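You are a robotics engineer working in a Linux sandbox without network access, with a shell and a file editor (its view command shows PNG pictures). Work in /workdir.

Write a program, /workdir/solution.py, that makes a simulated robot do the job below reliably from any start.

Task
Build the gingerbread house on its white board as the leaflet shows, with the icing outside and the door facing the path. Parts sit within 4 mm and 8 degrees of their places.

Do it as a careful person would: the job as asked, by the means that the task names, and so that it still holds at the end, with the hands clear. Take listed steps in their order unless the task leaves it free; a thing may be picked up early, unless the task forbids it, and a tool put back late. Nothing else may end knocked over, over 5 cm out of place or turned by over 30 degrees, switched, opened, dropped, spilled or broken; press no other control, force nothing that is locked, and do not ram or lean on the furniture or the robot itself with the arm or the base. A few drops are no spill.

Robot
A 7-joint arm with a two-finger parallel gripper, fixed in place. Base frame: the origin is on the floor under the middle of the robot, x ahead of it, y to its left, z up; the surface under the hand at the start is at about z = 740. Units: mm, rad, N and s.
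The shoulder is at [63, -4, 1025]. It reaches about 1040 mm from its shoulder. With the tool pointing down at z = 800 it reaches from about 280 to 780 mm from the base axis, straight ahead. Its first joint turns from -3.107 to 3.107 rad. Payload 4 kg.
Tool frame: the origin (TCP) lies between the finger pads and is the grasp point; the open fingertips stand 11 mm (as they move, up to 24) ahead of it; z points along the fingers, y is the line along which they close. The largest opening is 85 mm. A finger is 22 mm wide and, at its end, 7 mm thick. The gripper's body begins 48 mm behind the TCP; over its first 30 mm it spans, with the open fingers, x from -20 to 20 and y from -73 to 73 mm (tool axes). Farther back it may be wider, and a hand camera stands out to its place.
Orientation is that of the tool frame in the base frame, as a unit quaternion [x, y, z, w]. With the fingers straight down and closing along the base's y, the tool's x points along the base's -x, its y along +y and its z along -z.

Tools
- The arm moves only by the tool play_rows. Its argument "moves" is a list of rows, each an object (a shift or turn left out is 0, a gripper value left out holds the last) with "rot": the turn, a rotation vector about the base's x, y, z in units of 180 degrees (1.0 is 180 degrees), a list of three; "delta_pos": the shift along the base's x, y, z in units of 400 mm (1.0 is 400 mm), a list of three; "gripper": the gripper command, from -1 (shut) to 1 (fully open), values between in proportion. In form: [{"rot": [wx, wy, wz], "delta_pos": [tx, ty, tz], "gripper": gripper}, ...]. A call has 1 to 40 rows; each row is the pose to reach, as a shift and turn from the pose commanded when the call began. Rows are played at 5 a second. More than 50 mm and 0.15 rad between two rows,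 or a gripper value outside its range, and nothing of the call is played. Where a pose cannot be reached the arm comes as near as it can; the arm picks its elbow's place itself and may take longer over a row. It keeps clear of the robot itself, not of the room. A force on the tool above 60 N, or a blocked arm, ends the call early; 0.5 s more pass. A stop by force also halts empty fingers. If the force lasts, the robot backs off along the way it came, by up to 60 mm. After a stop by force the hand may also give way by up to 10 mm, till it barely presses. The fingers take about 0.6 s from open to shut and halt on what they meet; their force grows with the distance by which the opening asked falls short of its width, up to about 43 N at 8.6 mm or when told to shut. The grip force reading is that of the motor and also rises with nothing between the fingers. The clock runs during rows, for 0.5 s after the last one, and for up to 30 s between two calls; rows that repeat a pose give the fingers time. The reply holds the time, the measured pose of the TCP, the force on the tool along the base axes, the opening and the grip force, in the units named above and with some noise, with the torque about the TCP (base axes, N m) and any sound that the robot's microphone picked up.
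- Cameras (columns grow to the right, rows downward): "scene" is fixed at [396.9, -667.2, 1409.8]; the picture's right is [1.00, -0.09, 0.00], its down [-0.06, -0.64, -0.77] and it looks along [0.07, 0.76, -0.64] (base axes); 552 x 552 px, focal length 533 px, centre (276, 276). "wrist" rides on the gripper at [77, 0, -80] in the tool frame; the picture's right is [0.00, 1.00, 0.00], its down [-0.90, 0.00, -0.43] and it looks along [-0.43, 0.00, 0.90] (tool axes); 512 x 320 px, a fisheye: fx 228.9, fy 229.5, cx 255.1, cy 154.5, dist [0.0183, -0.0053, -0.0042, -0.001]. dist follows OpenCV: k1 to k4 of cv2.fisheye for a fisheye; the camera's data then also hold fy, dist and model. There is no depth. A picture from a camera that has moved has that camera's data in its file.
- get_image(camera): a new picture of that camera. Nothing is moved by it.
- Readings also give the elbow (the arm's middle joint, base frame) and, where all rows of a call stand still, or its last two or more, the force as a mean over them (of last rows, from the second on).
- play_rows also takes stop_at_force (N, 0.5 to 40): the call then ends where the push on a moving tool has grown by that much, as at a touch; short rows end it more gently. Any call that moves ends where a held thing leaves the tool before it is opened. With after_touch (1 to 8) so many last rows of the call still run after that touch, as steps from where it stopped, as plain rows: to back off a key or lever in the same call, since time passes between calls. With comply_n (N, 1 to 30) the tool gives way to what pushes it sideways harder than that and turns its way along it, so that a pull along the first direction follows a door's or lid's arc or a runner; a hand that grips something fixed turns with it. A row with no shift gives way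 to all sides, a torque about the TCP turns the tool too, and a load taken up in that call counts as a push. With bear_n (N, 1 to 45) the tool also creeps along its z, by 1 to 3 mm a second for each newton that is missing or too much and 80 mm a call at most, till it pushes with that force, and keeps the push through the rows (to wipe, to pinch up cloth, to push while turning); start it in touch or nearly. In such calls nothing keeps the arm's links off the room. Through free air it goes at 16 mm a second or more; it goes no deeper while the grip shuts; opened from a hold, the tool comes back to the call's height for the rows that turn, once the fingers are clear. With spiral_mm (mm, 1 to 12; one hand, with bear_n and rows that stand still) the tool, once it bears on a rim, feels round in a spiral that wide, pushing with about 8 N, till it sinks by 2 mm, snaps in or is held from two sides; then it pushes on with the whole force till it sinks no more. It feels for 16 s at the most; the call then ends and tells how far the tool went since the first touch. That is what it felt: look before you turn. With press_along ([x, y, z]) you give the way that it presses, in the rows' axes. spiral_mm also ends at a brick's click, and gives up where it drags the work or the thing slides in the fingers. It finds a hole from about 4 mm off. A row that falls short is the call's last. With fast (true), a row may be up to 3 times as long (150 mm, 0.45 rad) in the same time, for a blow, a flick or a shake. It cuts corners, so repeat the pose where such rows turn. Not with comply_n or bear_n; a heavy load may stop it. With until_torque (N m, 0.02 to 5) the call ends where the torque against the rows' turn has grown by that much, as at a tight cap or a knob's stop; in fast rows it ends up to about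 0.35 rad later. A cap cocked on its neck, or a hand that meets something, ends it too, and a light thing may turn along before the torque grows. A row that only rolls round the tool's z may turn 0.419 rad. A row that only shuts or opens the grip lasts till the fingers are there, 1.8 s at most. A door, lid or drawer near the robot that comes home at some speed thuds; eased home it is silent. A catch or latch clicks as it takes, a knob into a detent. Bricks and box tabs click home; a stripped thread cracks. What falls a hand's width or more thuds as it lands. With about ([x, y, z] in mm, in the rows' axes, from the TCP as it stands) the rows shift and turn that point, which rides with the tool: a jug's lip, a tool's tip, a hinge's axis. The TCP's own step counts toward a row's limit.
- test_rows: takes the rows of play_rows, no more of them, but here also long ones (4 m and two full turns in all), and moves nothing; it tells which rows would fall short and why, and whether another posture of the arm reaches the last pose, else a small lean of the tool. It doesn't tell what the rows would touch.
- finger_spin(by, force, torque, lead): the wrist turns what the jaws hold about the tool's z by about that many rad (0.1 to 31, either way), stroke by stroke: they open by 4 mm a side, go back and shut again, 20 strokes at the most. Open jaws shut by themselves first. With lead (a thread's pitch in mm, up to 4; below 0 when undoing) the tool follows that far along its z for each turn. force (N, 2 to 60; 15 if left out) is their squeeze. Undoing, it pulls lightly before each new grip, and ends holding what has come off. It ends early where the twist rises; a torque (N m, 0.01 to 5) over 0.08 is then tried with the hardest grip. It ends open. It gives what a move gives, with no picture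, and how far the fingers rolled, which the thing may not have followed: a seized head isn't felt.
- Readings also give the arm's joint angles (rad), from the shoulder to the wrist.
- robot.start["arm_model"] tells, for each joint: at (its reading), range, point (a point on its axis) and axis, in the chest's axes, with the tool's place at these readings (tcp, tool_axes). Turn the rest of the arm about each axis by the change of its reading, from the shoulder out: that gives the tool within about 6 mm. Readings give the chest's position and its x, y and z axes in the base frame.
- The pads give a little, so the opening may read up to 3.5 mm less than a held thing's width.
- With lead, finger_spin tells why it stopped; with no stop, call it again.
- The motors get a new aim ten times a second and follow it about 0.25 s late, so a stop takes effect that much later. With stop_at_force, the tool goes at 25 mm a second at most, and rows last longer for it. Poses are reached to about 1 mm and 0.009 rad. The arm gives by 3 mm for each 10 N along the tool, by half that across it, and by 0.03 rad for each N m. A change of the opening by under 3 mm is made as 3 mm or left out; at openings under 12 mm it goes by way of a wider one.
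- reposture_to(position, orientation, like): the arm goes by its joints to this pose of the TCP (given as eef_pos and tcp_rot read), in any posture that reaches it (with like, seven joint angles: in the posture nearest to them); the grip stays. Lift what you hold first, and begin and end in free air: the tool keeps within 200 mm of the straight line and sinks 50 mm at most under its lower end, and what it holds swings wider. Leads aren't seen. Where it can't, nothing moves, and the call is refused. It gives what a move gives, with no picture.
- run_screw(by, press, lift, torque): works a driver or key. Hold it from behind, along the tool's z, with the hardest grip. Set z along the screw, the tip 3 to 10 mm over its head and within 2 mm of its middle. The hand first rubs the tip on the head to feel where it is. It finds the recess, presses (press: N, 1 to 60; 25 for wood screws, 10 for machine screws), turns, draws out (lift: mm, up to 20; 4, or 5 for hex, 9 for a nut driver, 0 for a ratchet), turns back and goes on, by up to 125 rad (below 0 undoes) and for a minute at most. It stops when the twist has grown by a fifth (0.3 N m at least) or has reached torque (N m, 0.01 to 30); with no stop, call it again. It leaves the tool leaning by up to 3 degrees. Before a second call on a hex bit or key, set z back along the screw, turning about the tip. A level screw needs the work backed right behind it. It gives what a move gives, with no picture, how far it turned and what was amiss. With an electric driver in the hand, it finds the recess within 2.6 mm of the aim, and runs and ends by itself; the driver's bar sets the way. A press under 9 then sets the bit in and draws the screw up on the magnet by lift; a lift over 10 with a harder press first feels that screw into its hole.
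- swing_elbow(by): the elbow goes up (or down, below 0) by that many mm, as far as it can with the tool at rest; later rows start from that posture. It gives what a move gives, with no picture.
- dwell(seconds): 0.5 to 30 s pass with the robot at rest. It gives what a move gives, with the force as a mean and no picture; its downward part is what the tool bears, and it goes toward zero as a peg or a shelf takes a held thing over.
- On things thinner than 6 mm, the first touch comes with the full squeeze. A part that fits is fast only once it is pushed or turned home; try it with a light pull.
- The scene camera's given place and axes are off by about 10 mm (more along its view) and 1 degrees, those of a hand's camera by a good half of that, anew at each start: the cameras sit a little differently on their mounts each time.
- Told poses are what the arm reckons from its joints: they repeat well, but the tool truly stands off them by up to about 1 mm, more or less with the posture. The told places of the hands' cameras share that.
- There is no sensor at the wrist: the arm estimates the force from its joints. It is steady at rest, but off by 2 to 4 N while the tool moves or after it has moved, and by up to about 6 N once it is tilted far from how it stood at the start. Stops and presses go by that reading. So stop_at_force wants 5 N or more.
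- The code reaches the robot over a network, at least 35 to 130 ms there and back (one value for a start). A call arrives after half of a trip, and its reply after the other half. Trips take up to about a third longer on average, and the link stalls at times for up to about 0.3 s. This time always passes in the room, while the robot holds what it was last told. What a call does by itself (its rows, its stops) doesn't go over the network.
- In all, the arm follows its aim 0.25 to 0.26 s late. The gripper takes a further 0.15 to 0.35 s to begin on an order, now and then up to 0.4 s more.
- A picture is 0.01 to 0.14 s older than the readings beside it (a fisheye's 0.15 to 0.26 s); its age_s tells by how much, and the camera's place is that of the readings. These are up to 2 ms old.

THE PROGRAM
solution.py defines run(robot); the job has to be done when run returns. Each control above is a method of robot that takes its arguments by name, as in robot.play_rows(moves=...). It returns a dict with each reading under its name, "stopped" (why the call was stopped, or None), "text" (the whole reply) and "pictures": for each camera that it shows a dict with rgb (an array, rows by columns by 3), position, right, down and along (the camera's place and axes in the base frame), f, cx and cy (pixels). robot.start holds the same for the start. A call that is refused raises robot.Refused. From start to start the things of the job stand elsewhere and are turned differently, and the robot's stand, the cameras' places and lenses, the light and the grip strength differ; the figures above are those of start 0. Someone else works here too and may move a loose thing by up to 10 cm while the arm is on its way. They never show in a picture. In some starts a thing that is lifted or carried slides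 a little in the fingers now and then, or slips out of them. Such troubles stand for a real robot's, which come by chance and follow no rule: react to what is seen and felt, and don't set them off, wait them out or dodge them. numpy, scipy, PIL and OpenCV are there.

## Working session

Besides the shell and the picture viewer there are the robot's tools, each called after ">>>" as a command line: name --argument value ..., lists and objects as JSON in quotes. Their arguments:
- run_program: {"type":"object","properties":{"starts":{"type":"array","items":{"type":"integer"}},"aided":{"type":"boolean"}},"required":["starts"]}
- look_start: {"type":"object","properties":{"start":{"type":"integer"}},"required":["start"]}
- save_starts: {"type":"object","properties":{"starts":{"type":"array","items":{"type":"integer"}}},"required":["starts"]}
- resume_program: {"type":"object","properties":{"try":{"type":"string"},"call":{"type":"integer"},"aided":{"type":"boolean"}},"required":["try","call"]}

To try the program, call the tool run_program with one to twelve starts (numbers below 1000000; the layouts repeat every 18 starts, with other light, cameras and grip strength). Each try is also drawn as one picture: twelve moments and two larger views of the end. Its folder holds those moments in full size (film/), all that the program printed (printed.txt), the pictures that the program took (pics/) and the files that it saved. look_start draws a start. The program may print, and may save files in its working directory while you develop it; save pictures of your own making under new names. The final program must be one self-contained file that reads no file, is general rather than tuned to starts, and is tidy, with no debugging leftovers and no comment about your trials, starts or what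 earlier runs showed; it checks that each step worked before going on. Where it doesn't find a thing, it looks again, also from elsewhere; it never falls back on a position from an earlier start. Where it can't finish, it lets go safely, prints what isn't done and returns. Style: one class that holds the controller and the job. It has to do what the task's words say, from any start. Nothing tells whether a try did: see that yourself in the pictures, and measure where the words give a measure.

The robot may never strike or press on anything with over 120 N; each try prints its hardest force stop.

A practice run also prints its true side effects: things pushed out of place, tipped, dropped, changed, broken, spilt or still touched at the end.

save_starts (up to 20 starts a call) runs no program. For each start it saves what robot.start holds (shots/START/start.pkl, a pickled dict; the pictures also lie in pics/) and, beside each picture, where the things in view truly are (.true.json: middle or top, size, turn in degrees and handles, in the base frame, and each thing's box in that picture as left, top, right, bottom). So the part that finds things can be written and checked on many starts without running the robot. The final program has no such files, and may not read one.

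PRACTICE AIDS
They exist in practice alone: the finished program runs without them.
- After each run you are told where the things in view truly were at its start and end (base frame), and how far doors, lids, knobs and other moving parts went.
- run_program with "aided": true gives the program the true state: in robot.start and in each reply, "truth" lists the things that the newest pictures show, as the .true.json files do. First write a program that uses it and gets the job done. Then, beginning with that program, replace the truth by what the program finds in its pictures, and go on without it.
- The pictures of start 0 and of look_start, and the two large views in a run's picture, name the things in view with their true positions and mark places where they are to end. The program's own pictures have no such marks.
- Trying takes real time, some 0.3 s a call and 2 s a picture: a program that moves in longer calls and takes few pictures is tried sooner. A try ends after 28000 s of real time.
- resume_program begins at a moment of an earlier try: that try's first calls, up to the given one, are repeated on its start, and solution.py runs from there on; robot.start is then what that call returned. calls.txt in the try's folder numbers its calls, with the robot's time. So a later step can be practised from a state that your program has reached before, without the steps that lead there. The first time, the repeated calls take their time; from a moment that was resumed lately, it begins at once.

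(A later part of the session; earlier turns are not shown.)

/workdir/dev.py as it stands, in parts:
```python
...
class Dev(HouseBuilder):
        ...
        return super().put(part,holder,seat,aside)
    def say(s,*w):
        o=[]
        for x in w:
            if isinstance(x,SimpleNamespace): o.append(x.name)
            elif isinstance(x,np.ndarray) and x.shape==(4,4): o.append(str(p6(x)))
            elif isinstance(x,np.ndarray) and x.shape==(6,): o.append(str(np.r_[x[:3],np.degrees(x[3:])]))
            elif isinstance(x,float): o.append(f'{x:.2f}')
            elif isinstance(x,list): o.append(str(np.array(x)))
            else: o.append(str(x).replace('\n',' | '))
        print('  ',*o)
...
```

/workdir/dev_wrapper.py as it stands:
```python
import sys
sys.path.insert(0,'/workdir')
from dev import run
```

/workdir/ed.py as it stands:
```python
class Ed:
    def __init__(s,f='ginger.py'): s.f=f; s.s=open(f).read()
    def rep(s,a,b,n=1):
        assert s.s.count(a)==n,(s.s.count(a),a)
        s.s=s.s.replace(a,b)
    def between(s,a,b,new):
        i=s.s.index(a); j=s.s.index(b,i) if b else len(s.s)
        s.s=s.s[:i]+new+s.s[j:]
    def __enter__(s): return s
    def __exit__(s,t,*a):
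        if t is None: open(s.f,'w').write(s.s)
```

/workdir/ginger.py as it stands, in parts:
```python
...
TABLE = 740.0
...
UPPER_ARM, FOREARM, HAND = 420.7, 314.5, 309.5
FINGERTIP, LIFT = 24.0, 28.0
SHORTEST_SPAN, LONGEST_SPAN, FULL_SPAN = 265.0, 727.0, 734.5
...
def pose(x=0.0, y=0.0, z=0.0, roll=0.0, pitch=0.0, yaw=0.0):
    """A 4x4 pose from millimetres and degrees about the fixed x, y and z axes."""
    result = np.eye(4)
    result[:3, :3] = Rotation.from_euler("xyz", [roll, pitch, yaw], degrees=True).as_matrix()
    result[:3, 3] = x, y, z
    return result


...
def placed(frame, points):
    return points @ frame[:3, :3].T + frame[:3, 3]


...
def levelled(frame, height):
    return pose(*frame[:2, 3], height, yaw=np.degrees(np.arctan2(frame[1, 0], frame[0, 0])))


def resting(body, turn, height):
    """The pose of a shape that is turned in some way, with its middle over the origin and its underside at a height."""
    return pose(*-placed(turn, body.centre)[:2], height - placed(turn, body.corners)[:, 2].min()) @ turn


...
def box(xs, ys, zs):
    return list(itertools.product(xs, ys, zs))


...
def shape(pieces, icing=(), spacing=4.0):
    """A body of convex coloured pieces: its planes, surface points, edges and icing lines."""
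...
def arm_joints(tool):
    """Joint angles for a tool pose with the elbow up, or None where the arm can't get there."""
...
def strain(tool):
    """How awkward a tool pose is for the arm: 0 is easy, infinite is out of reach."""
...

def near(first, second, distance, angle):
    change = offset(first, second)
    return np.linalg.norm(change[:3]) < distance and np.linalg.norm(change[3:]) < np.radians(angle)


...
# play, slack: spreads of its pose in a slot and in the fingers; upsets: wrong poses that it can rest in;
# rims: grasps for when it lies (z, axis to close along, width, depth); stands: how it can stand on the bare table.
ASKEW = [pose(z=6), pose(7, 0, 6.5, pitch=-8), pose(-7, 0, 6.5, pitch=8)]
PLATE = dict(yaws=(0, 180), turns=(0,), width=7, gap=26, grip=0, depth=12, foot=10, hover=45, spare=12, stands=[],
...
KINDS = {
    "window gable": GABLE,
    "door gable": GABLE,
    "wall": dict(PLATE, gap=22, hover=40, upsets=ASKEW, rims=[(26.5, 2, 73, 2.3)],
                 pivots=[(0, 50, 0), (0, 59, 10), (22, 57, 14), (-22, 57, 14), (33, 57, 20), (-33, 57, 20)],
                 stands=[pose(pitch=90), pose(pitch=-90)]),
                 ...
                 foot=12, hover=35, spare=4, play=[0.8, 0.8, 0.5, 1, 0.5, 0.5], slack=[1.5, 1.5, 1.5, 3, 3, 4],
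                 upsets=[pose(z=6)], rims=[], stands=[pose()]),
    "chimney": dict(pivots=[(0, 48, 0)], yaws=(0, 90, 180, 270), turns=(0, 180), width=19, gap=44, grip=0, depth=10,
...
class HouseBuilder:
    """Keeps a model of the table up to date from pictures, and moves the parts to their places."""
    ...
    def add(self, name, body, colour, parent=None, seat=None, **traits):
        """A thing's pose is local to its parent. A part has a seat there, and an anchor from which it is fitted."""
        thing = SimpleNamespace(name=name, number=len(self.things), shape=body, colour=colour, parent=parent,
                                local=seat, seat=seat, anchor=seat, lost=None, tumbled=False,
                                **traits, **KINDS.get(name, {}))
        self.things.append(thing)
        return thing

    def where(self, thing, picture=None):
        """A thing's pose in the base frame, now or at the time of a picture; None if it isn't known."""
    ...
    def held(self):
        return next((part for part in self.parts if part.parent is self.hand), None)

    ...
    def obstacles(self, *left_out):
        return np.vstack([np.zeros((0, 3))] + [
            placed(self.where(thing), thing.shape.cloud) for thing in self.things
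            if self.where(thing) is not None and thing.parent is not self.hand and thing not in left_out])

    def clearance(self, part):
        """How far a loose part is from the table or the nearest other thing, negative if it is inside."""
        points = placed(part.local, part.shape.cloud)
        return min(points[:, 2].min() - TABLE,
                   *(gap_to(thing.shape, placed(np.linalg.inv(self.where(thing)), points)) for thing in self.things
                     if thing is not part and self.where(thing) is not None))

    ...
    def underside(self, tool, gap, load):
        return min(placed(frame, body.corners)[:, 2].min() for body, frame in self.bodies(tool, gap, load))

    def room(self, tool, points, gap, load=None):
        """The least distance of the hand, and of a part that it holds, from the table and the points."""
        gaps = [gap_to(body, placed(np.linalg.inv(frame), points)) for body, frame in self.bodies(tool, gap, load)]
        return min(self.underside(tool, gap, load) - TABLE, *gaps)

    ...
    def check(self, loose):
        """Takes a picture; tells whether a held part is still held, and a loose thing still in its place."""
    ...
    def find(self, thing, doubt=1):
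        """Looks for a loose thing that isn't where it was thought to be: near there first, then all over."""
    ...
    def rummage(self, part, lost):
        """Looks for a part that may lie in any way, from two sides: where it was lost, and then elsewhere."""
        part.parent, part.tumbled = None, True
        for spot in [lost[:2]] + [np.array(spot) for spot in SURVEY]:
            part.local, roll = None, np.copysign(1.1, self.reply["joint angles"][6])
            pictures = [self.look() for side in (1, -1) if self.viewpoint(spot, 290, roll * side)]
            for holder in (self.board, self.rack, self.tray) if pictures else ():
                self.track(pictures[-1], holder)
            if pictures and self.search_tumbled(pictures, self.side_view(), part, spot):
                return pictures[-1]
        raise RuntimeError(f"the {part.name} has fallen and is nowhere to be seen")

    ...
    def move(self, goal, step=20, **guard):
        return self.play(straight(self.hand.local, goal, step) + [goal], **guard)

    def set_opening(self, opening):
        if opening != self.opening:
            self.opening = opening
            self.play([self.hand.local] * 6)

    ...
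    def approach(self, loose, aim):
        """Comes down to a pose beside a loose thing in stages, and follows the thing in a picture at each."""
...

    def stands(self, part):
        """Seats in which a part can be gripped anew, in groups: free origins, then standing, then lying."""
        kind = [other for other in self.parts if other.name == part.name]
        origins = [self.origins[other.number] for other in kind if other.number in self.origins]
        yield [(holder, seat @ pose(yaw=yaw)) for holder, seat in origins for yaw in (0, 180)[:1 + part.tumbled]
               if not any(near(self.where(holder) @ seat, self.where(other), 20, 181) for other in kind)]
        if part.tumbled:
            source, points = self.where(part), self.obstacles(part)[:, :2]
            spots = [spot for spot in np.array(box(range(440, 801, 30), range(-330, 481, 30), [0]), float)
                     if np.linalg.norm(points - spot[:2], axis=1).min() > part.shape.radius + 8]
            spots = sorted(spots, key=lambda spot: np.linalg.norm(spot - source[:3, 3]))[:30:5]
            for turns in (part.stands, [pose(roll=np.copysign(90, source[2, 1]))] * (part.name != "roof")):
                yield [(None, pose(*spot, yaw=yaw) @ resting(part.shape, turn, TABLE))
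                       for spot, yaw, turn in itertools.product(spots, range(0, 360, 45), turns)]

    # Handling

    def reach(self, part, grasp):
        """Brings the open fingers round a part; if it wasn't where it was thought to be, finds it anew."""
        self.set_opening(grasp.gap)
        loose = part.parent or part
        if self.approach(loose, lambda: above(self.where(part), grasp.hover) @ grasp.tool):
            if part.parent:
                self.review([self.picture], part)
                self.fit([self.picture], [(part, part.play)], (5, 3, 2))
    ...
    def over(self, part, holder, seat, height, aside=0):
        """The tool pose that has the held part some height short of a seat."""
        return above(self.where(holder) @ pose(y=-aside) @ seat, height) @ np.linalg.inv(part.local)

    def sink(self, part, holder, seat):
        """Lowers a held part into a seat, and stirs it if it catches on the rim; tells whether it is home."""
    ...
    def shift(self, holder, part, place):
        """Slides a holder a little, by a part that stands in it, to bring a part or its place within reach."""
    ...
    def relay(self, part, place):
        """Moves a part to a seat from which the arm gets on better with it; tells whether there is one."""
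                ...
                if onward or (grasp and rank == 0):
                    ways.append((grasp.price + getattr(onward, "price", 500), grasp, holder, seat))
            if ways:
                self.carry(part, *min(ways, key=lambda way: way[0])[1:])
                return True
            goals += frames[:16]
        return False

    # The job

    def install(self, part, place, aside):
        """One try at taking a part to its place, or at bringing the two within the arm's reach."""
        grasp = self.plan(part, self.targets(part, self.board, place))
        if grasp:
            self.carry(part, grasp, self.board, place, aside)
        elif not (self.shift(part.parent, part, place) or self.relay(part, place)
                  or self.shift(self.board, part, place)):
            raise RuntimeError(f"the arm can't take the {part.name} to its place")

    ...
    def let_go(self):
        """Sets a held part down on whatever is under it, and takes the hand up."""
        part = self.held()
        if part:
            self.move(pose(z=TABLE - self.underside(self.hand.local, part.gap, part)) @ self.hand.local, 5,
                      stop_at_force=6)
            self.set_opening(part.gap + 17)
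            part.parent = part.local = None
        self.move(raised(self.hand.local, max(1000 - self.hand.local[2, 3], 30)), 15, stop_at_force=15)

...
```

```bash
cd /workdir && cat > e12.py <<'EOF'
from ed import Ed
with Ed() as e:
    e.rep('''def near(first, second, distance, angle):''','''def border(half_length, half_width):
    """Frames on the edges of a plate round the origin: x along the edge, y into the plate."""
    return [pose(yaw=yaw) @ pose(share * along, -across)
            for yaw, along, across in zip(range(0, 360, 90), (half_length, half_width) * 2, (half_width, half_length) * 2)
            for share in (-0.72, -0.33, 0.33, 0.72)]


def near(first, second, distance, angle):''')
    e.rep('''stands: how it can stand on the bare table.
''','''stands: how it can stand on the bare table;
# edges: where it can be pinched when it lies with a gap under it.
''')
    e.rep('''upsets=[pose(z=6)], rims=[], stands=[pose()]),''','''upsets=[pose(z=6)], rims=[], stands=[pose()], edges=[pose(z=3.5) @ edge for edge in border(70, 44)]),''')
    e.rep('''lost=None, tumbled=False,
                                **traits, **KINDS.get(name, {}))''','''lost=None, tumbled=False,
                                **traits, **{"edges": [], **KINDS.get(name, {})})''')
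    e.rep('''    # Handling
''','''    def pinches(self, part):
        """Ways to get a finger under a fallen part's edge, the easiest first: the open and the shut hand's pose."""
        points, found = self.obstacles(), []
        for edge, angle, skew, spin in itertools.product(part.edges, range(0, 41, 10), range(-50, 51, 25), (0, 180)):
            under = edge @ pose(pitch=180 * ((part.local @ edge)[2, 2] > 0))
            hand = pose(yaw=skew) @ pose(y=-12, roll=-90) @ pose(yaw=spin)
            entry = under @ pose(z=3.5, roll=angle) @ pose(z=3 - PINCH / 2) @ hand
            way = [part.local @ entry @ pose(z=-back) for back in (0, 15, 30, 45)]
            price = max(strain(tool) for tool in way + [pose(z=90) @ way[0]]) + angle + abs(skew) / 2
            if np.isfinite(price) and all(self.room(tool, points, PINCH) > 1.5 for tool in way):
                others = self.obstacles(part)
                if all(self.room(pose(z=height) @ way[0], others, 10) > 3 for height in (15, 40, 65, 90)):
                    found.append(SimpleNamespace(price=price, edge=edge, entry=entry, tool=under @ hand))
        return sorted(found, key=lambda pinch: pinch.price)

    def landing(self, part, pinch):
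        """The tool's pose over the tray at which a pinched part stands on its far edge, icing up; or None."""
        points, found = self.obstacles(part, self.tray), []
        load = SimpleNamespace(shape=part.shape, local=np.linalg.inv(pinch.tool))
        for y, yaw, slope in itertools.product((-90, -50, -10, 30), range(0, 360, 30), (25, 33, 45)):
            lean = resting(part.shape, pose(roll=-slope) @ np.linalg.inv(pinch.edge), 0)
            local = pose(y=y, yaw=yaw) @ lean @ pinch.tool
            tool = self.tray.local @ local
            way = [tool, pose(z=40) @ tool, tool @ pose(z=-45)]
            if self.underside(tool, 46, None) > self.tray.local[2, 3] + 4:
                found.append((max(map(strain, way)) + slope, local, way))
        for price, local, way in sorted(found, key=lambda entry: entry[0]):
            if np.isfinite(price) and all(self.room(tool, points, 46, load) > 14 for tool in way):
                return local
        return None

    # Handling
''')
    e.rep('''    # The job
''','''    def lay_flat(self, part):
        """Pinches a fallen part by an edge and lays it on the tray, icing up; tells whether there is a way to."""
        ways = ((pinch, self.landing(part, pinch)) for pinch in (self.pinches(part) if part.tumbled else []))
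        pinch, landing = next((way for way in ways if way[1] is not None), (None, None))
        if pinch is None:
            return False
        self.say("lay_flat", part, pinch.price, part.local, part.local @ pinch.entry, self.tray.local @ landing)
        self.set_opening(PINCH)
        if (self.approach(part, lambda: part.local @ pinch.entry @ pose(z=-45))
                and self.move(part.local @ pinch.entry, 4, stop_at_force=8)):
            self.set_opening(0)
            self.say("pinched", self.reply["finger_gap"], self.reply["force"])
            self.move(pose(z=90) @ self.hand.local, 5)
            self.say("lifted", self.reply["finger_gap"], self.reply["force"])
            part.parent, part.lifted = self.hand, False
            part.grasp = SimpleNamespace(width=7, pads=np.eye(4), slack=[2, 2, 0.3, 0.5, 0.5, 2])
            part.local = part.anchor = np.linalg.inv(pinch.tool)
            self.check(None)
            for _ in range(3):
                if part.parent is not self.hand or self.approach(
                        self.tray, lambda: pose(z=40) @ self.tray.local @ landing):
                    break
                if part.parent is self.hand:
                    self.find(self.tray)
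            if part.parent is self.hand:
                self.lower()
                self.set_opening(46)
        spot = part.lost if part.local is None else placed(self.where(part), part.shape.centre)
        self.move(self.hand.local @ pose(z=-45), 5, stop_at_force=10)
        self.rummage(part, spot)
        return True

    # The job
''')
    e.rep('''        elif not (self.shift(part.parent, part, place) or self.relay(part, place)
''','''        elif not (self.shift(part.parent, part, place) or self.relay(part, place) or self.lay_flat(part)
''')
    e.rep('''            self.move(pose(z=TABLE - self.underside(self.hand.local, part.gap, part)) @ self.hand.local, 5,
                      stop_at_force=6)
''','''            self.lower()
''')
    e.rep('''    def set_opening(self, opening):''','''    def lower(self):
        """Lowers the hand till it, or what it holds, touches something."""
        height = self.underside(self.hand.local, self.reply["finger_gap"], self.held()) - TABLE
        self.move(pose(z=-height) @ self.hand.local, 4, stop_at_force=6)

    def set_opening(self, opening):''')
    e.rep('''FINGERTIP, LIFT = 24.0, 28.0''','''FINGERTIP, LIFT, PINCH = 24.0, 28.0, 32.0''')
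with Ed('dev.py') as e:
    e.rep('''    def say(s,*w):''','''    def sink(s,part,holder,seat):
        if holder is s.board and part.name in s.cfg.get('over',[]) and part.number not in s.hit:
            s.hit.add(part.number)
            h=s.rng.uniform(15,45); s.say('SABOTAGE over',part,h)
            s.move(s.over(part,holder,seat,part.foot+h),20)
            o=s.opening; s.set_opening(part.grasp.width+4); s.set_opening(o)
            s.check(None)
            if part.parent is not s.hand: return False
        return super().sink(part,holder,seat)
    def carry_out(s,name,places,aside):
        super().carry_out(name,places,aside)
        if name==s.cfg.get('until'): raise RuntimeError('enough')
    def say(s,*w):''')
EOF
python e12.py && cat > t50.py <<'EOF'
import sys,pickle,time,glob
from ginger import *
np.set_printoptions(suppress=True,precision=1,linewidth=200)
def p6(T): return np.r_[T[:3,3],Rotation.from_matrix(T[:3,:3]).as_euler('xyz',degrees=True)]
class R: pass
def load(run,i):
    e=pickle.load(open(f'runs/{run}/log.pkl','rb'))[i] if isinstance(i,int) else i
    r=R(); r.start=dict(e['reply']); b=HouseBuilder(r)
    th,eyes,b.bias,b.pinch.local,b.opening,more,orig=e['state']
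    b.origins={k:(None if h is None else b.things[h],l) for k,(h,l) in orig.items()}
    for t,(p,l),(t.seat,t.anchor) in zip(b.things,th,more): t.parent=None if p is None else b.hand if p==-1 else b.things[p]; t.local=l
    for k,(l,w) in eyes.items(): b.eyes[k].local=l; b.eyes[k].white=w
    return b
if __name__=='__main__':
  rng=np.random.default_rng(0)
  for f in sorted(glob.glob('runs/032_start*/log.pkl')):
    L=pickle.load(open(f,'rb')); run=f.split('/')[1]
    for which in (10,11):
        e=[e for e in L if e['state'][0][which][0]==-1 and e['tag']=='put']
        if not e: continue
        b=load(run,e[-1]); part=b.things[which]
        side=np.sign((np.linalg.inv(b.board.local)@b.where(part))[0,3])
        out=[]
        for turn in (pose(roll=180-21.9),pose(roll=180+21.9),pose(roll=180,pitch=13.8),pose(roll=180,pitch=-13.8)):
            part.parent=None; part.tumbled=True
            part.local=levelled(b.board.local,0)@pose(side*185,18,yaw=90+rng.uniform(-15,15))@resting(part.shape,turn,TABLE)
            t=time.time(); ps=b.pinches(part); l=next((p for p in ps if b.landing(part,p) is not None),None)
            out.append(f'{len(ps)}/{l and round(l.price)} c={b.clearance(part):.0f} ({time.time()-t:.0f}s)')
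        print(run,which,part.local[:2,3],out,flush=True)
    del L
EOF
timeout 550 python t50.py
```

```text
032_start50 10 [525.2 182.6] ['18/20 c=0 (1s)', '2/43 c=-8 (1s)', '8/52 c=-8 (1s)', '6/32 c=-5 (1s)']
032_start50 11 [ 508.7 -185.6] ['4/44 c=-6 (1s)', '59/23 c=-4 (1s)', '9/63 c=0 (1s)', '32/32 c=-8 (1s)']
032_start51 10 [839.6  -6.5] ['0/None c=-1 (1s)', '8/40 c=-1 (1s)', '4/54 c=-1 (1s)', '5/52 c=-6 (1s)']
032_start51 11 [469.7  15.9] ['30/40 c=-0 (1s)', '87/23 c=-6 (1s)', '64/20 c=-0 (1s)', '76/20 c=-0 (1s)']
032_start52 10 [819.   27.2] ['7/32 c=-1 (1s)', '4/40 c=-1 (1s)', '27/32 c=-1 (1s)', '10/55 c=-1 (1s)']
032_start52 11 [460.5 -69.6] ['83/33 c=-6 (1s)', '16/40 c=0 (1s)', '53/20 c=0 (1s)', '61/30 c=0 (1s)']
032_start53 10 [670.8 281.7] ['0/None c=-8 (1s)', '5/62 c=-8 (1s)', '19/20 c=-8 (1s)', '0/None c=-8 (1s)']
032_start53 11 [564.1 -71.5] ['40/20 c=0 (1s)', '8/42 c=-8 (1s)', '33/47 c=-8 (1s)', '1/92 c=-8 (1s)']
032_start54 10 [626.2 315. ] ['0/None c=-3 (1s)', '7/42 c=-8 (1s)', '14/52 c=-8 (1s)', '17/30 c=0 (1s)']
032_start54 11 [414.6  10.9] ['24/49 c=-0 (1s)', '57/17 c=-3 (1s)', '36/35 c=-0 (1s)', '35/32 c=-0 (1s)']
032_start55 10 [534.3 -13.2] ['4/44 c=-8 (1s)', '36/20 c=0 (1s)', '10/64 c=-8 (1s)', '17/49 c=-8 (1s)']
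032_start55 11 [451.1 347.7] ['44/22 c=-8 (1s)', '9/40 c=-8 (1s)', '5/52 c=-8 (1s)', '55/32 c=-8 (1s)']
032_start56 10 [669.8 -54.2] ['16/32 c=-5 (1s)', '4/40 c=-8 (1s)', '31/22 c=-2 (1s)', '0/None c=-8 (1s)']
032_start56 11 [570.3 301.9] ['2/40 c=-8 (1s)', '16/40 c=-5 (1s)', '20/32 c=-2 (1s)', '0/None c=-8 (1s)']
032_start57 10 [639.9 -81.4] ['2/None c=-8 (1s)', '38/None c=-8 (4s)', '0/None c=-8 (1s)', '23/None c=-8 (3s)']
032_start57 11 [623.3 286.4] ['16/None c=0 (2s)', '0/None c=-8 (0s)', '0/None c=-8 (1s)', '16/None c=-8 (3s)']
032_start58 10 [597.5 228.7] ['4/55 c=-8 (1s)', '23/32 c=0 (1s)', '9/30 c=0 (1s)', '1/60 c=-4 (1s)']
032_start58 11 [ 530.3 -135.4] ['12/20 c=-1 (1s)', '4/40 c=-8 (1s)', '15/46 c=-8 (1s)', '2/84 c=-8 (1s)']
032_start59 10 [786.9 262.5] ['0/None c=-0 (1s)', '5/40 c=-1 (1s)', '4/55 c=-0 (1s)', '18/42 c=-1 (1s)']
032_start59 11 [476.6  60.4] ['29/35 c=0 (1s)', '60/16 c=-7 (1s)', '41/31 c=0 (1s)', '64/20 c=0 (1s)']
032_start60 10 [328.8 -18. ] ['35/32 c=0 (1s)', '59/33 c=0 (1s)', '94/20 c=0 (2s)', '52/24 c=0 (1s)']
032_start60 11 [678.7 102.7] ['8/40 c=0 (1s)', '23/40 c=0 (1s)', '30/32 c=0 (1s)', '32/20 c=0 (1s)']
032_start61 10 [355.9 162.4] ['24/42 c=-0 (1s)', '62/32 c=0 (1s)', '28/20 c=0 (1s)', '72/20 c=-5 (1s)']
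032_start61 11 [723.1 112.4] ['5/78 c=-6 (1s)', '5/42 c=0 (1s)', '16/32 c=-5 (1s)', '11/32 c=0 (1s)']
```

```bash
cd /workdir && cat > t51.py <<'EOF'
from t50 import *
L=pickle.load(open('runs/032_start57/log.pkl','rb'))
e=[e for e in L if e['state'][0][11][0]==-1 and e['tag']=='put']
b=load('032_start57',e[-1]); part=b.things[11]
for t in b.things: print(t.name,p6(b.where(t)))
side=np.sign((np.linalg.inv(b.board.local)@b.where(part))[0,3])
part.parent=None; part.tumbled=True
part.local=levelled(b.board.local,0)@pose(side*185,18,yaw=90)@resting(part.shape,pose(roll=180-21.9),TABLE)
pinch=b.pinches(part)[0]
points=b.obstacles(part,b.tray); ld=SimpleNamespace(shape=part.shape,local=np.linalg.inv(pinch.tool))
for y,yaw,slope in itertools.product((-50,),range(0,360,30),(25,33,45)):
    lean=resting(part.shape,pose(roll=-slope)@np.linalg.inv(pinch.edge),0)
    tool=b.tray.local@pose(y=y,yaw=yaw)@lean@pinch.tool
    way=[tool,pose(z=40)@tool,tool@pose(z=-45)]
    print(y,yaw,slope,round(b.underside(tool,46,None)-b.tray.local[2,3]),np.array([strain(t) for t in way]),np.array([b.room(t,points,46,ld) for t in way]),arm_joints(tool))
EOF
python t51.py
```

```text
board [647.2 102.  758.5  -0.3   0.   92.7]
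rack [599.4 403.5 753.7   0.1  -0.  -83. ]
tray [ 587.4 -161.4  753.8   -0.     0.   -94.7]
leaflet [863.6 -21.5 745.2  -0.1  -0.  -76.7]
window gable [576.   98.7 758.2   0.3  -0.  -87.3]
door gable [682.5 103.7 758.7  -0.3   0.   92.7]
wall [ 627.1  152.5  758.4    0.     0.3 -177.3]
wall [631.9  49.9 758.5  -0.   -0.3   2.7]
tree [475.2 430.6 753.6   0.1  -0.  -83. ]
tree [485.4 347.2 753.6   0.1  -0.  -83. ]
roof [ 627.1 -164.7  754.3   -0.2   -0.1  -94.5]
roof [ 627.   144.9  853.    39.8   -0.  -177.1]
chimney [ 783.2 -106.2  738.8    0.     0.   -80.3]
stick [ 717.  -111.9  743.7   -0.     0.   -94.7]
stick [ 707.1 -231.5  743.7   -0.     0.   -94.7]
-50 0 25 -8 [inf inf inf] [ 5.7 24.3 22.9] None
-50 0 33 13 [inf inf inf] [ 8.6 30.4 36. ] None
-50 0 45 34 [inf inf inf] [13.8 39.1 36.2] None
-50 30 25 -8 [inf inf inf] [-3.4 24.4 19.3] None
-50 30 33 13 [inf inf inf] [-3.1 23.4 22. ] None
-50 30 45 34 [inf inf inf] [-2.9 23.  26.4] None
-50 60 25 -8 [0. 0. 0.] [-3.5 12.4  7.4] [-1.   1.1  0.   2.  -1.6  1.2  1.6]
-50 60 33 13 [0. 0. 0.] [-3.3 16.5 10.9] [-1.   0.9  0.   2.  -1.6  1.   1.6]
-50 60 45 34 [0. 0. 0.] [-3.4 22.9 15.6] [-0.9  0.8  0.   2.1 -1.6  0.8  1.6]
-50 90 25 -8 [0. 0. 0.] [-3.5 24.8  7.2] [-0.9  1.2  0.   1.3 -1.1  1.4  1.2]
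-50 90 33 13 [0. 0. 0.] [-3.3 23.8 11. ] [-0.9  1.1  0.   1.4 -1.   1.3  1.2]
-50 90 45 34 [0. 0. 0.] [-3.3 23.3 16.9] [-0.8  0.9  0.   1.6 -1.   1.1  1.3]
-50 120 25 -8 [25.1 23.2  inf] [-1.9 28.   7.3] [-0.8  1.5  0.   0.5 -0.8  2.   1. ]
-50 120 33 13 [ 2.9  4.9 22.4] [-2.7 23.9 10.9] [-0.8  1.3  0.   0.8 -0.8  1.8  1.1]
-50 120 45 34 [0. 0. 0.] [-3.  22.9 15.1] [-0.7  1.1  0.   1.  -0.7  1.6  1.2]
-50 150 25 -8 [inf inf inf] [-8.8 17.9 10.9] None
-50 150 33 13 [inf inf inf] [ 5.7 21.2 18.3] None
-50 150 45 34 [inf inf inf] [13.7 40.  19.6] None
-50 180 25 -8 [inf inf inf] [-17.3  16.6 -10.5] None
-50 180 33 13 [inf inf inf] [-3.6 23.3 -0.4] None
-50 180 45 34 [inf inf inf] [13.8 40.  16.5] None
-50 210 25 -8 [inf inf inf] [ -9.8  17.7 -11. ] None
-50 210 33 13 [inf inf inf] [ 4.1 25.7 -6.7] None
-50 210 45 34 [inf inf inf] [13.8 40.  15.7] None
-50 240 25 -8 [inf inf inf] [-2.8 21.9 -5. ] None
-50 240 33 13 [inf inf inf] [-2.5 23.9 10.6] None
-50 240 45 34 [inf inf inf] [-2.8 22.9 15. ] None
-50 270 25 -8 [1.3 3.3 8.5] [ -8.5   8.1 -13.9] [0.2 1.3 0.  1.  0.7 1.8 2.3]
-50 270 33 13 [0.  0.  3.6] [-3.  24.4 -0.9] [0.2 1.2 0.  1.1 0.7 1.7 2.4]
-50 270 45 34 [2.9 5.2 5.4] [-3.  23.4  5. ] [0.1 1.1 0.  1.2 0.6 1.6 2.5]
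-50 300 25 -8 [0. 0. 0.] [-3.5 12.4  7.3] [0.4 1.1 0.  1.7 1.1 1.3 2.1]
-50 300 33 13 [0. 0. 0.] [-3.3 16.6 10.6] [0.3 1.  0.  1.7 1.  1.2 2.2]
-50 300 45 34 [1.9 6.2 4.9] [-3.4 22.9 15.2] [0.2 0.9 0.  1.7 0.9 1.2 2.5]
-50 330 25 -8 [3.7 5.8 5.1] [-3.5 24.5 10.2] [0.4 1.1 0.  2.3 1.8 1.2 1.6]
-50 330 33 13 [3.6 4.6 4.9] [-3.4 23.4 15. ] [0.3 0.9 0.  2.3 1.7 1.1 1.8]
-50 330 45 34 [0. 0. 0.] [-3.4 22.9 22.6] [0.2 0.8 0.  2.2 1.6 0.9 2.2]
```

```bash
cd /workdir && cat > e13.py <<'EOF'
from ed import Ed
with Ed() as e:
    e.between('''    def landing(self, part, pinch):''','''    # Handling
''','''    def landing(self, part, pinch):
        """Where to set a pinched part on its far edge, icing up: the tray or none, and the tool's pose on that."""
        points, found = self.obstacles(part), []
        load = SimpleNamespace(shape=part.shape, local=np.linalg.inv(pinch.tool))
        spots = [(self.tray, pose(y=y)) for y in (-90, -50, -10, 30)]
        spots += [(None, pose(*spot[:2], TABLE)) for spot in self.free_spots(part)]
        for (holder, spot), yaw, slope in itertools.product(spots, range(0, 360, 30), (25, 33, 45)):
            lean = resting(part.shape, pose(roll=-slope) @ np.linalg.inv(pinch.edge), 0)
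            local = spot @ pose(yaw=yaw) @ lean @ pinch.tool
            tool = self.where(holder) @ local
            way = [tool, tool @ pose(z=-45), pose(z=15) @ tool, pose(z=40) @ tool]
            found.append((max(map(strain, way)) + slope + 10 * (holder is None), holder, local, way))
        for price, holder, local, way in sorted(found, key=lambda entry: entry[0]):
            if (np.isfinite(price) and all(self.room(tool, points, 46) > 5 for tool in way[:2])
                    and all(self.room(tool, points, 7, load) > 13 for tool in way[2:])):
                return holder, local
        return None

''')
    e.rep('''            source, points = self.where(part), self.obstacles(part)[:, :2]
            spots = [spot for spot in np.array(box(range(440, 801, 30), range(-330, 481, 30), [0]), float)
                     if np.linalg.norm(points - spot[:2], axis=1).min() > part.shape.radius + 8]
            spots = sorted(spots, key=lambda spot: np.linalg.norm(spot - source[:3, 3]))[:30:5]
''','''            source, spots = self.where(part), self.free_spots(part)
''')
    e.rep('''    def stands(self, part):''','''    def free_spots(self, part):
        """Some spots on the table, the nearest first, that have room for a loose part."""
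        points = self.obstacles(part)[:, :2]
        spots = [spot for spot in np.array(box(range(440, 801, 30), range(-330, 481, 30), [0]), float)
                 if np.linalg.norm(points - spot[:2], axis=1).min() > part.shape.radius + 8]
        return sorted(spots, key=lambda spot: np.linalg.norm(spot - part.local[:3, 3]))[:30:5]

    def stands(self, part):''')
    e.between('''    def lay_flat(self, part):''','''    # The job
''','''    def lay_flat(self, part):
        """Pinches a fallen part by an edge and lays it down icing up; tells whether there is a way to do that."""
        for pinch in self.pinches(part)[:12] if part.tumbled else []:
            landing = self.landing(part, pinch)
            if landing:
                self.say("lay_flat", part, pinch.price, part.local, part.local @ pinch.entry, self.where(landing[0]) @ landing[1])
                if self.pinch_up(part, pinch):
                    self.set_down(part, *landing)
                self.rummage(part, part.lost)
                return True
        return False

    def pinch_up(self, part, pinch):
        """Slips a finger under a part's edge, shuts and lifts it; tells whether it has come along."""
        part.lost = placed(part.local, part.shape.centre)
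        self.set_opening(PINCH)
        if not self.approach(part, lambda: part.local @ pinch.entry @ pose(z=-45)):
            return False
        if not self.move(part.local @ pinch.entry, 4, stop_at_force=8):
            self.move(self.hand.local @ pose(z=-45), 8)
            return False
        self.set_opening(0)
        self.say("pinched", self.reply["finger_gap"], self.reply["force"])
        self.move(pose(z=90) @ self.hand.local, 5)
        self.say("lifted", self.reply["finger_gap"], self.reply["force"])
        part.parent, part.grasp, part.lifted = self.hand, pinch, False
        part.local = part.anchor = np.linalg.inv(pinch.tool)
        return self.check(None)

    def set_down(self, part, holder, tool):
        """Sets a pinched part on its far edge, and draws the lower finger out from under it."""
        for _ in range(3):
            if self.approach(holder, lambda: pose(z=40) @ self.where(holder) @ tool) or part.parent is None:
                break
            self.find(holder or self.board)
        if part.parent is self.hand:
            self.lower()
            self.set_opening(46)
            part.lost = placed(self.where(part), part.shape.centre)
            self.move(self.hand.local @ pose(z=-45), 5, stop_at_force=10)

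''')
    e.rep('''                    found.append(SimpleNamespace(price=price, edge=edge, entry=entry, tool=under @ hand))''',
'''                    found.append(SimpleNamespace(price=price, edge=edge, entry=entry, tool=under @ hand, width=7,
                                                 pads=np.eye(4), slack=[2, 2, 0.3, 0.5, 0.5, 2]))''')
    e.rep('''        part.parent, part.tumbled = None, True
        for spot in [lost[:2]]''','''        part.parent, part.lost, part.tumbled = None, None, True
        for spot in [lost[:2]]''')
EOF
python e13.py && grep -n "\.lost" ginger.py && timeout 550 python t50.py
```

```text
816:            part.lost = None
817:        return part.lost is None
872:            part.lost = placed(self.where(part), part.shape.centre)
958:        part.parent, part.lost, part.tumbled = None, None, True
1418:        part.lost = placed(self.where(part), part.shape.centre)
1429:        for holder, seat in sorted(seats, key=lambda s: np.linalg.norm((self.where(s[0]) @ s[1])[:3, 3] - part.lost)):
1436:        self.rummage(part, part.lost)
1497:                self.rummage(part, part.lost)
1503:        part.lost = placed(part.local, part.shape.centre)
1527:            part.lost = placed(self.where(part), part.shape.centre)
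1580:            part.lost = placed(self.where(part), part.shape.centre)
1586:                if part.parent is not self.board or part.lost is not None or self.misplaced(part)]
032_start50 10 [525.2 182.6] ['18/20 c=0 (1s)', '2/43 c=-8 (1s)', '8/52 c=-8 (2s)', '6/32 c=-5 (1s)']
032_start50 11 [ 508.7 -185.6] ['4/44 c=-6 (1s)', '59/23 c=-4 (2s)', '9/63 c=0 (1s)', '32/32 c=-8 (1s)']
032_start51 10 [839.6  -6.5] ['0/None c=-1 (1s)', '8/40 c=-1 (1s)', '4/54 c=-1 (1s)', '5/52 c=-6 (1s)']
032_start51 11 [469.7  15.9] ['30/40 c=-0 (2s)', '87/23 c=-6 (1s)', '64/20 c=-0 (1s)', '76/20 c=-0 (1s)']
032_start52 10 [819.   27.2] ['7/32 c=-1 (1s)', '4/40 c=-1 (1s)', '27/32 c=-1 (1s)', '10/55 c=-1 (1s)']
032_start52 11 [460.5 -69.6] ['83/33 c=-6 (1s)', '16/40 c=0 (1s)', '53/20 c=0 (1s)', '61/30 c=0 (1s)']
032_start53 10 [670.8 281.7] ['0/None c=-8 (1s)', '5/62 c=-8 (1s)', '19/20 c=-8 (1s)', '0/None c=-8 (1s)']
032_start53 11 [564.1 -71.5] ['40/20 c=0 (2s)', '8/42 c=-8 (1s)', '33/47 c=-8 (1s)', '1/92 c=-8 (1s)']
032_start54 10 [626.2 315. ] ['0/None c=-3 (1s)', '7/42 c=-8 (1s)', '14/52 c=-8 (1s)', '17/30 c=0 (1s)']
032_start54 11 [414.6  10.9] ['24/49 c=-0 (2s)', '57/17 c=-3 (2s)', '36/35 c=-0 (2s)', '35/32 c=-0 (1s)']
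032_start55 10 [534.3 -13.2] ['4/44 c=-8 (1s)', '36/20 c=0 (2s)', '10/64 c=-8 (2s)', '17/49 c=-8 (1s)']
032_start55 11 [451.1 347.7] ['44/22 c=-8 (2s)', '9/40 c=-8 (1s)', '5/52 c=-8 (1s)', '55/32 c=-8 (1s)']
032_start56 10 [669.8 -54.2] ['16/32 c=-5 (2s)', '4/40 c=-8 (1s)', '31/22 c=-2 (1s)', '0/None c=-8 (1s)']
032_start56 11 [570.3 301.9] ['2/40 c=-8 (1s)', '16/40 c=-5 (1s)', '20/32 c=-2 (1s)', '0/None c=-8 (1s)']
032_start57 10 [639.9 -81.4] ['2/56 c=-8 (1s)', '38/30 c=-8 (1s)', '0/None c=-8 (1s)', '23/37 c=-8 (1s)']
032_start57 11 [623.3 286.4] ['16/32 c=0 (1s)', '0/None c=-8 (1s)', '0/None c=-8 (1s)', '16/30 c=-8 (1s)']
032_start58 10 [597.5 228.7] ['4/55 c=-8 (1s)', '23/32 c=0 (1s)', '9/30 c=0 (1s)', '1/60 c=-4 (1s)']
032_start58 11 [ 530.3 -135.4] ['12/20 c=-1 (1s)', '4/40 c=-8 (1s)', '15/46 c=-8 (1s)', '2/84 c=-8 (1s)']
032_start59 10 [786.9 262.5] ['0/None c=-0 (1s)', '5/40 c=-1 (1s)', '4/55 c=-0 (1s)', '18/42 c=-1 (1s)']
032_start59 11 [476.6  60.4] ['29/35 c=0 (2s)', '60/16 c=-7 (1s)', '41/31 c=0 (1s)', '64/20 c=0 (1s)']
032_start60 10 [328.8 -18. ] ['35/32 c=0 (2s)', '59/33 c=0 (1s)', '94/20 c=0 (2s)', '52/24 c=0 (2s)']
032_start60 11 [678.7 102.7] ['8/40 c=0 (2s)', '23/40 c=0 (1s)', '30/32 c=0 (1s)', '32/20 c=0 (1s)']
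032_start61 10 [355.9 162.4] ['24/42 c=-0 (2s)', '62/32 c=0 (1s)', '28/20 c=0 (1s)', '72/20 c=-5 (2s)']
032_start61 11 [723.1 112.4] ['5/78 c=-6 (1s)', '5/42 c=0 (1s)', '16/32 c=-5 (2s)', '11/32 c=0 (1s)']
```

```bash
cd /workdir && python - <<'EOF'
from ed import Ed
with Ed() as e:
    e.rep('part.parent, part.lost, part.tumbled = None, None, True','part.parent, part.tumbled = None, True')
EOF
cp solution.py old/solution_033.py && cp dev_wrapper.py solution.py && echo '{"over":["roof"],"until":"roof"}' > sabotage.json && cat ev2.py
```

```text
import subprocess,sys,glob,re
run=int(sys.argv[1])
st=sys.argv[2:] or sorted(re.search(r'start(\d+)',f)[1] for f in glob.glob(f'runs/{run:03d}_start*'))
for l in subprocess.run(['python','ev.py',str(run)]+st,capture_output=True,text=True).stdout.split('\n'):
    w=l[27:].split() if l[:1] in '# ' else l.split()
    if not w or w[0] in('carry','side','relax','The') or 'stopped in row' in l and w[0]=='short': continue
    if w[0]=='track' and min(float(w[-1] and x) for x in re.findall(r' (\d\.\d\d) (\d\.\d\d)',l)[0])>0.5: continue
    if w[0]=='short' and 'touch' in l: continue
    if w[0]=='choose' and np.max if False else w[0]=='choose' and max(abs(float(x)) for x in re.findall(r'\[(.*?)\]',l)[-1].split())<5: continue
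    print(l[:150])
```

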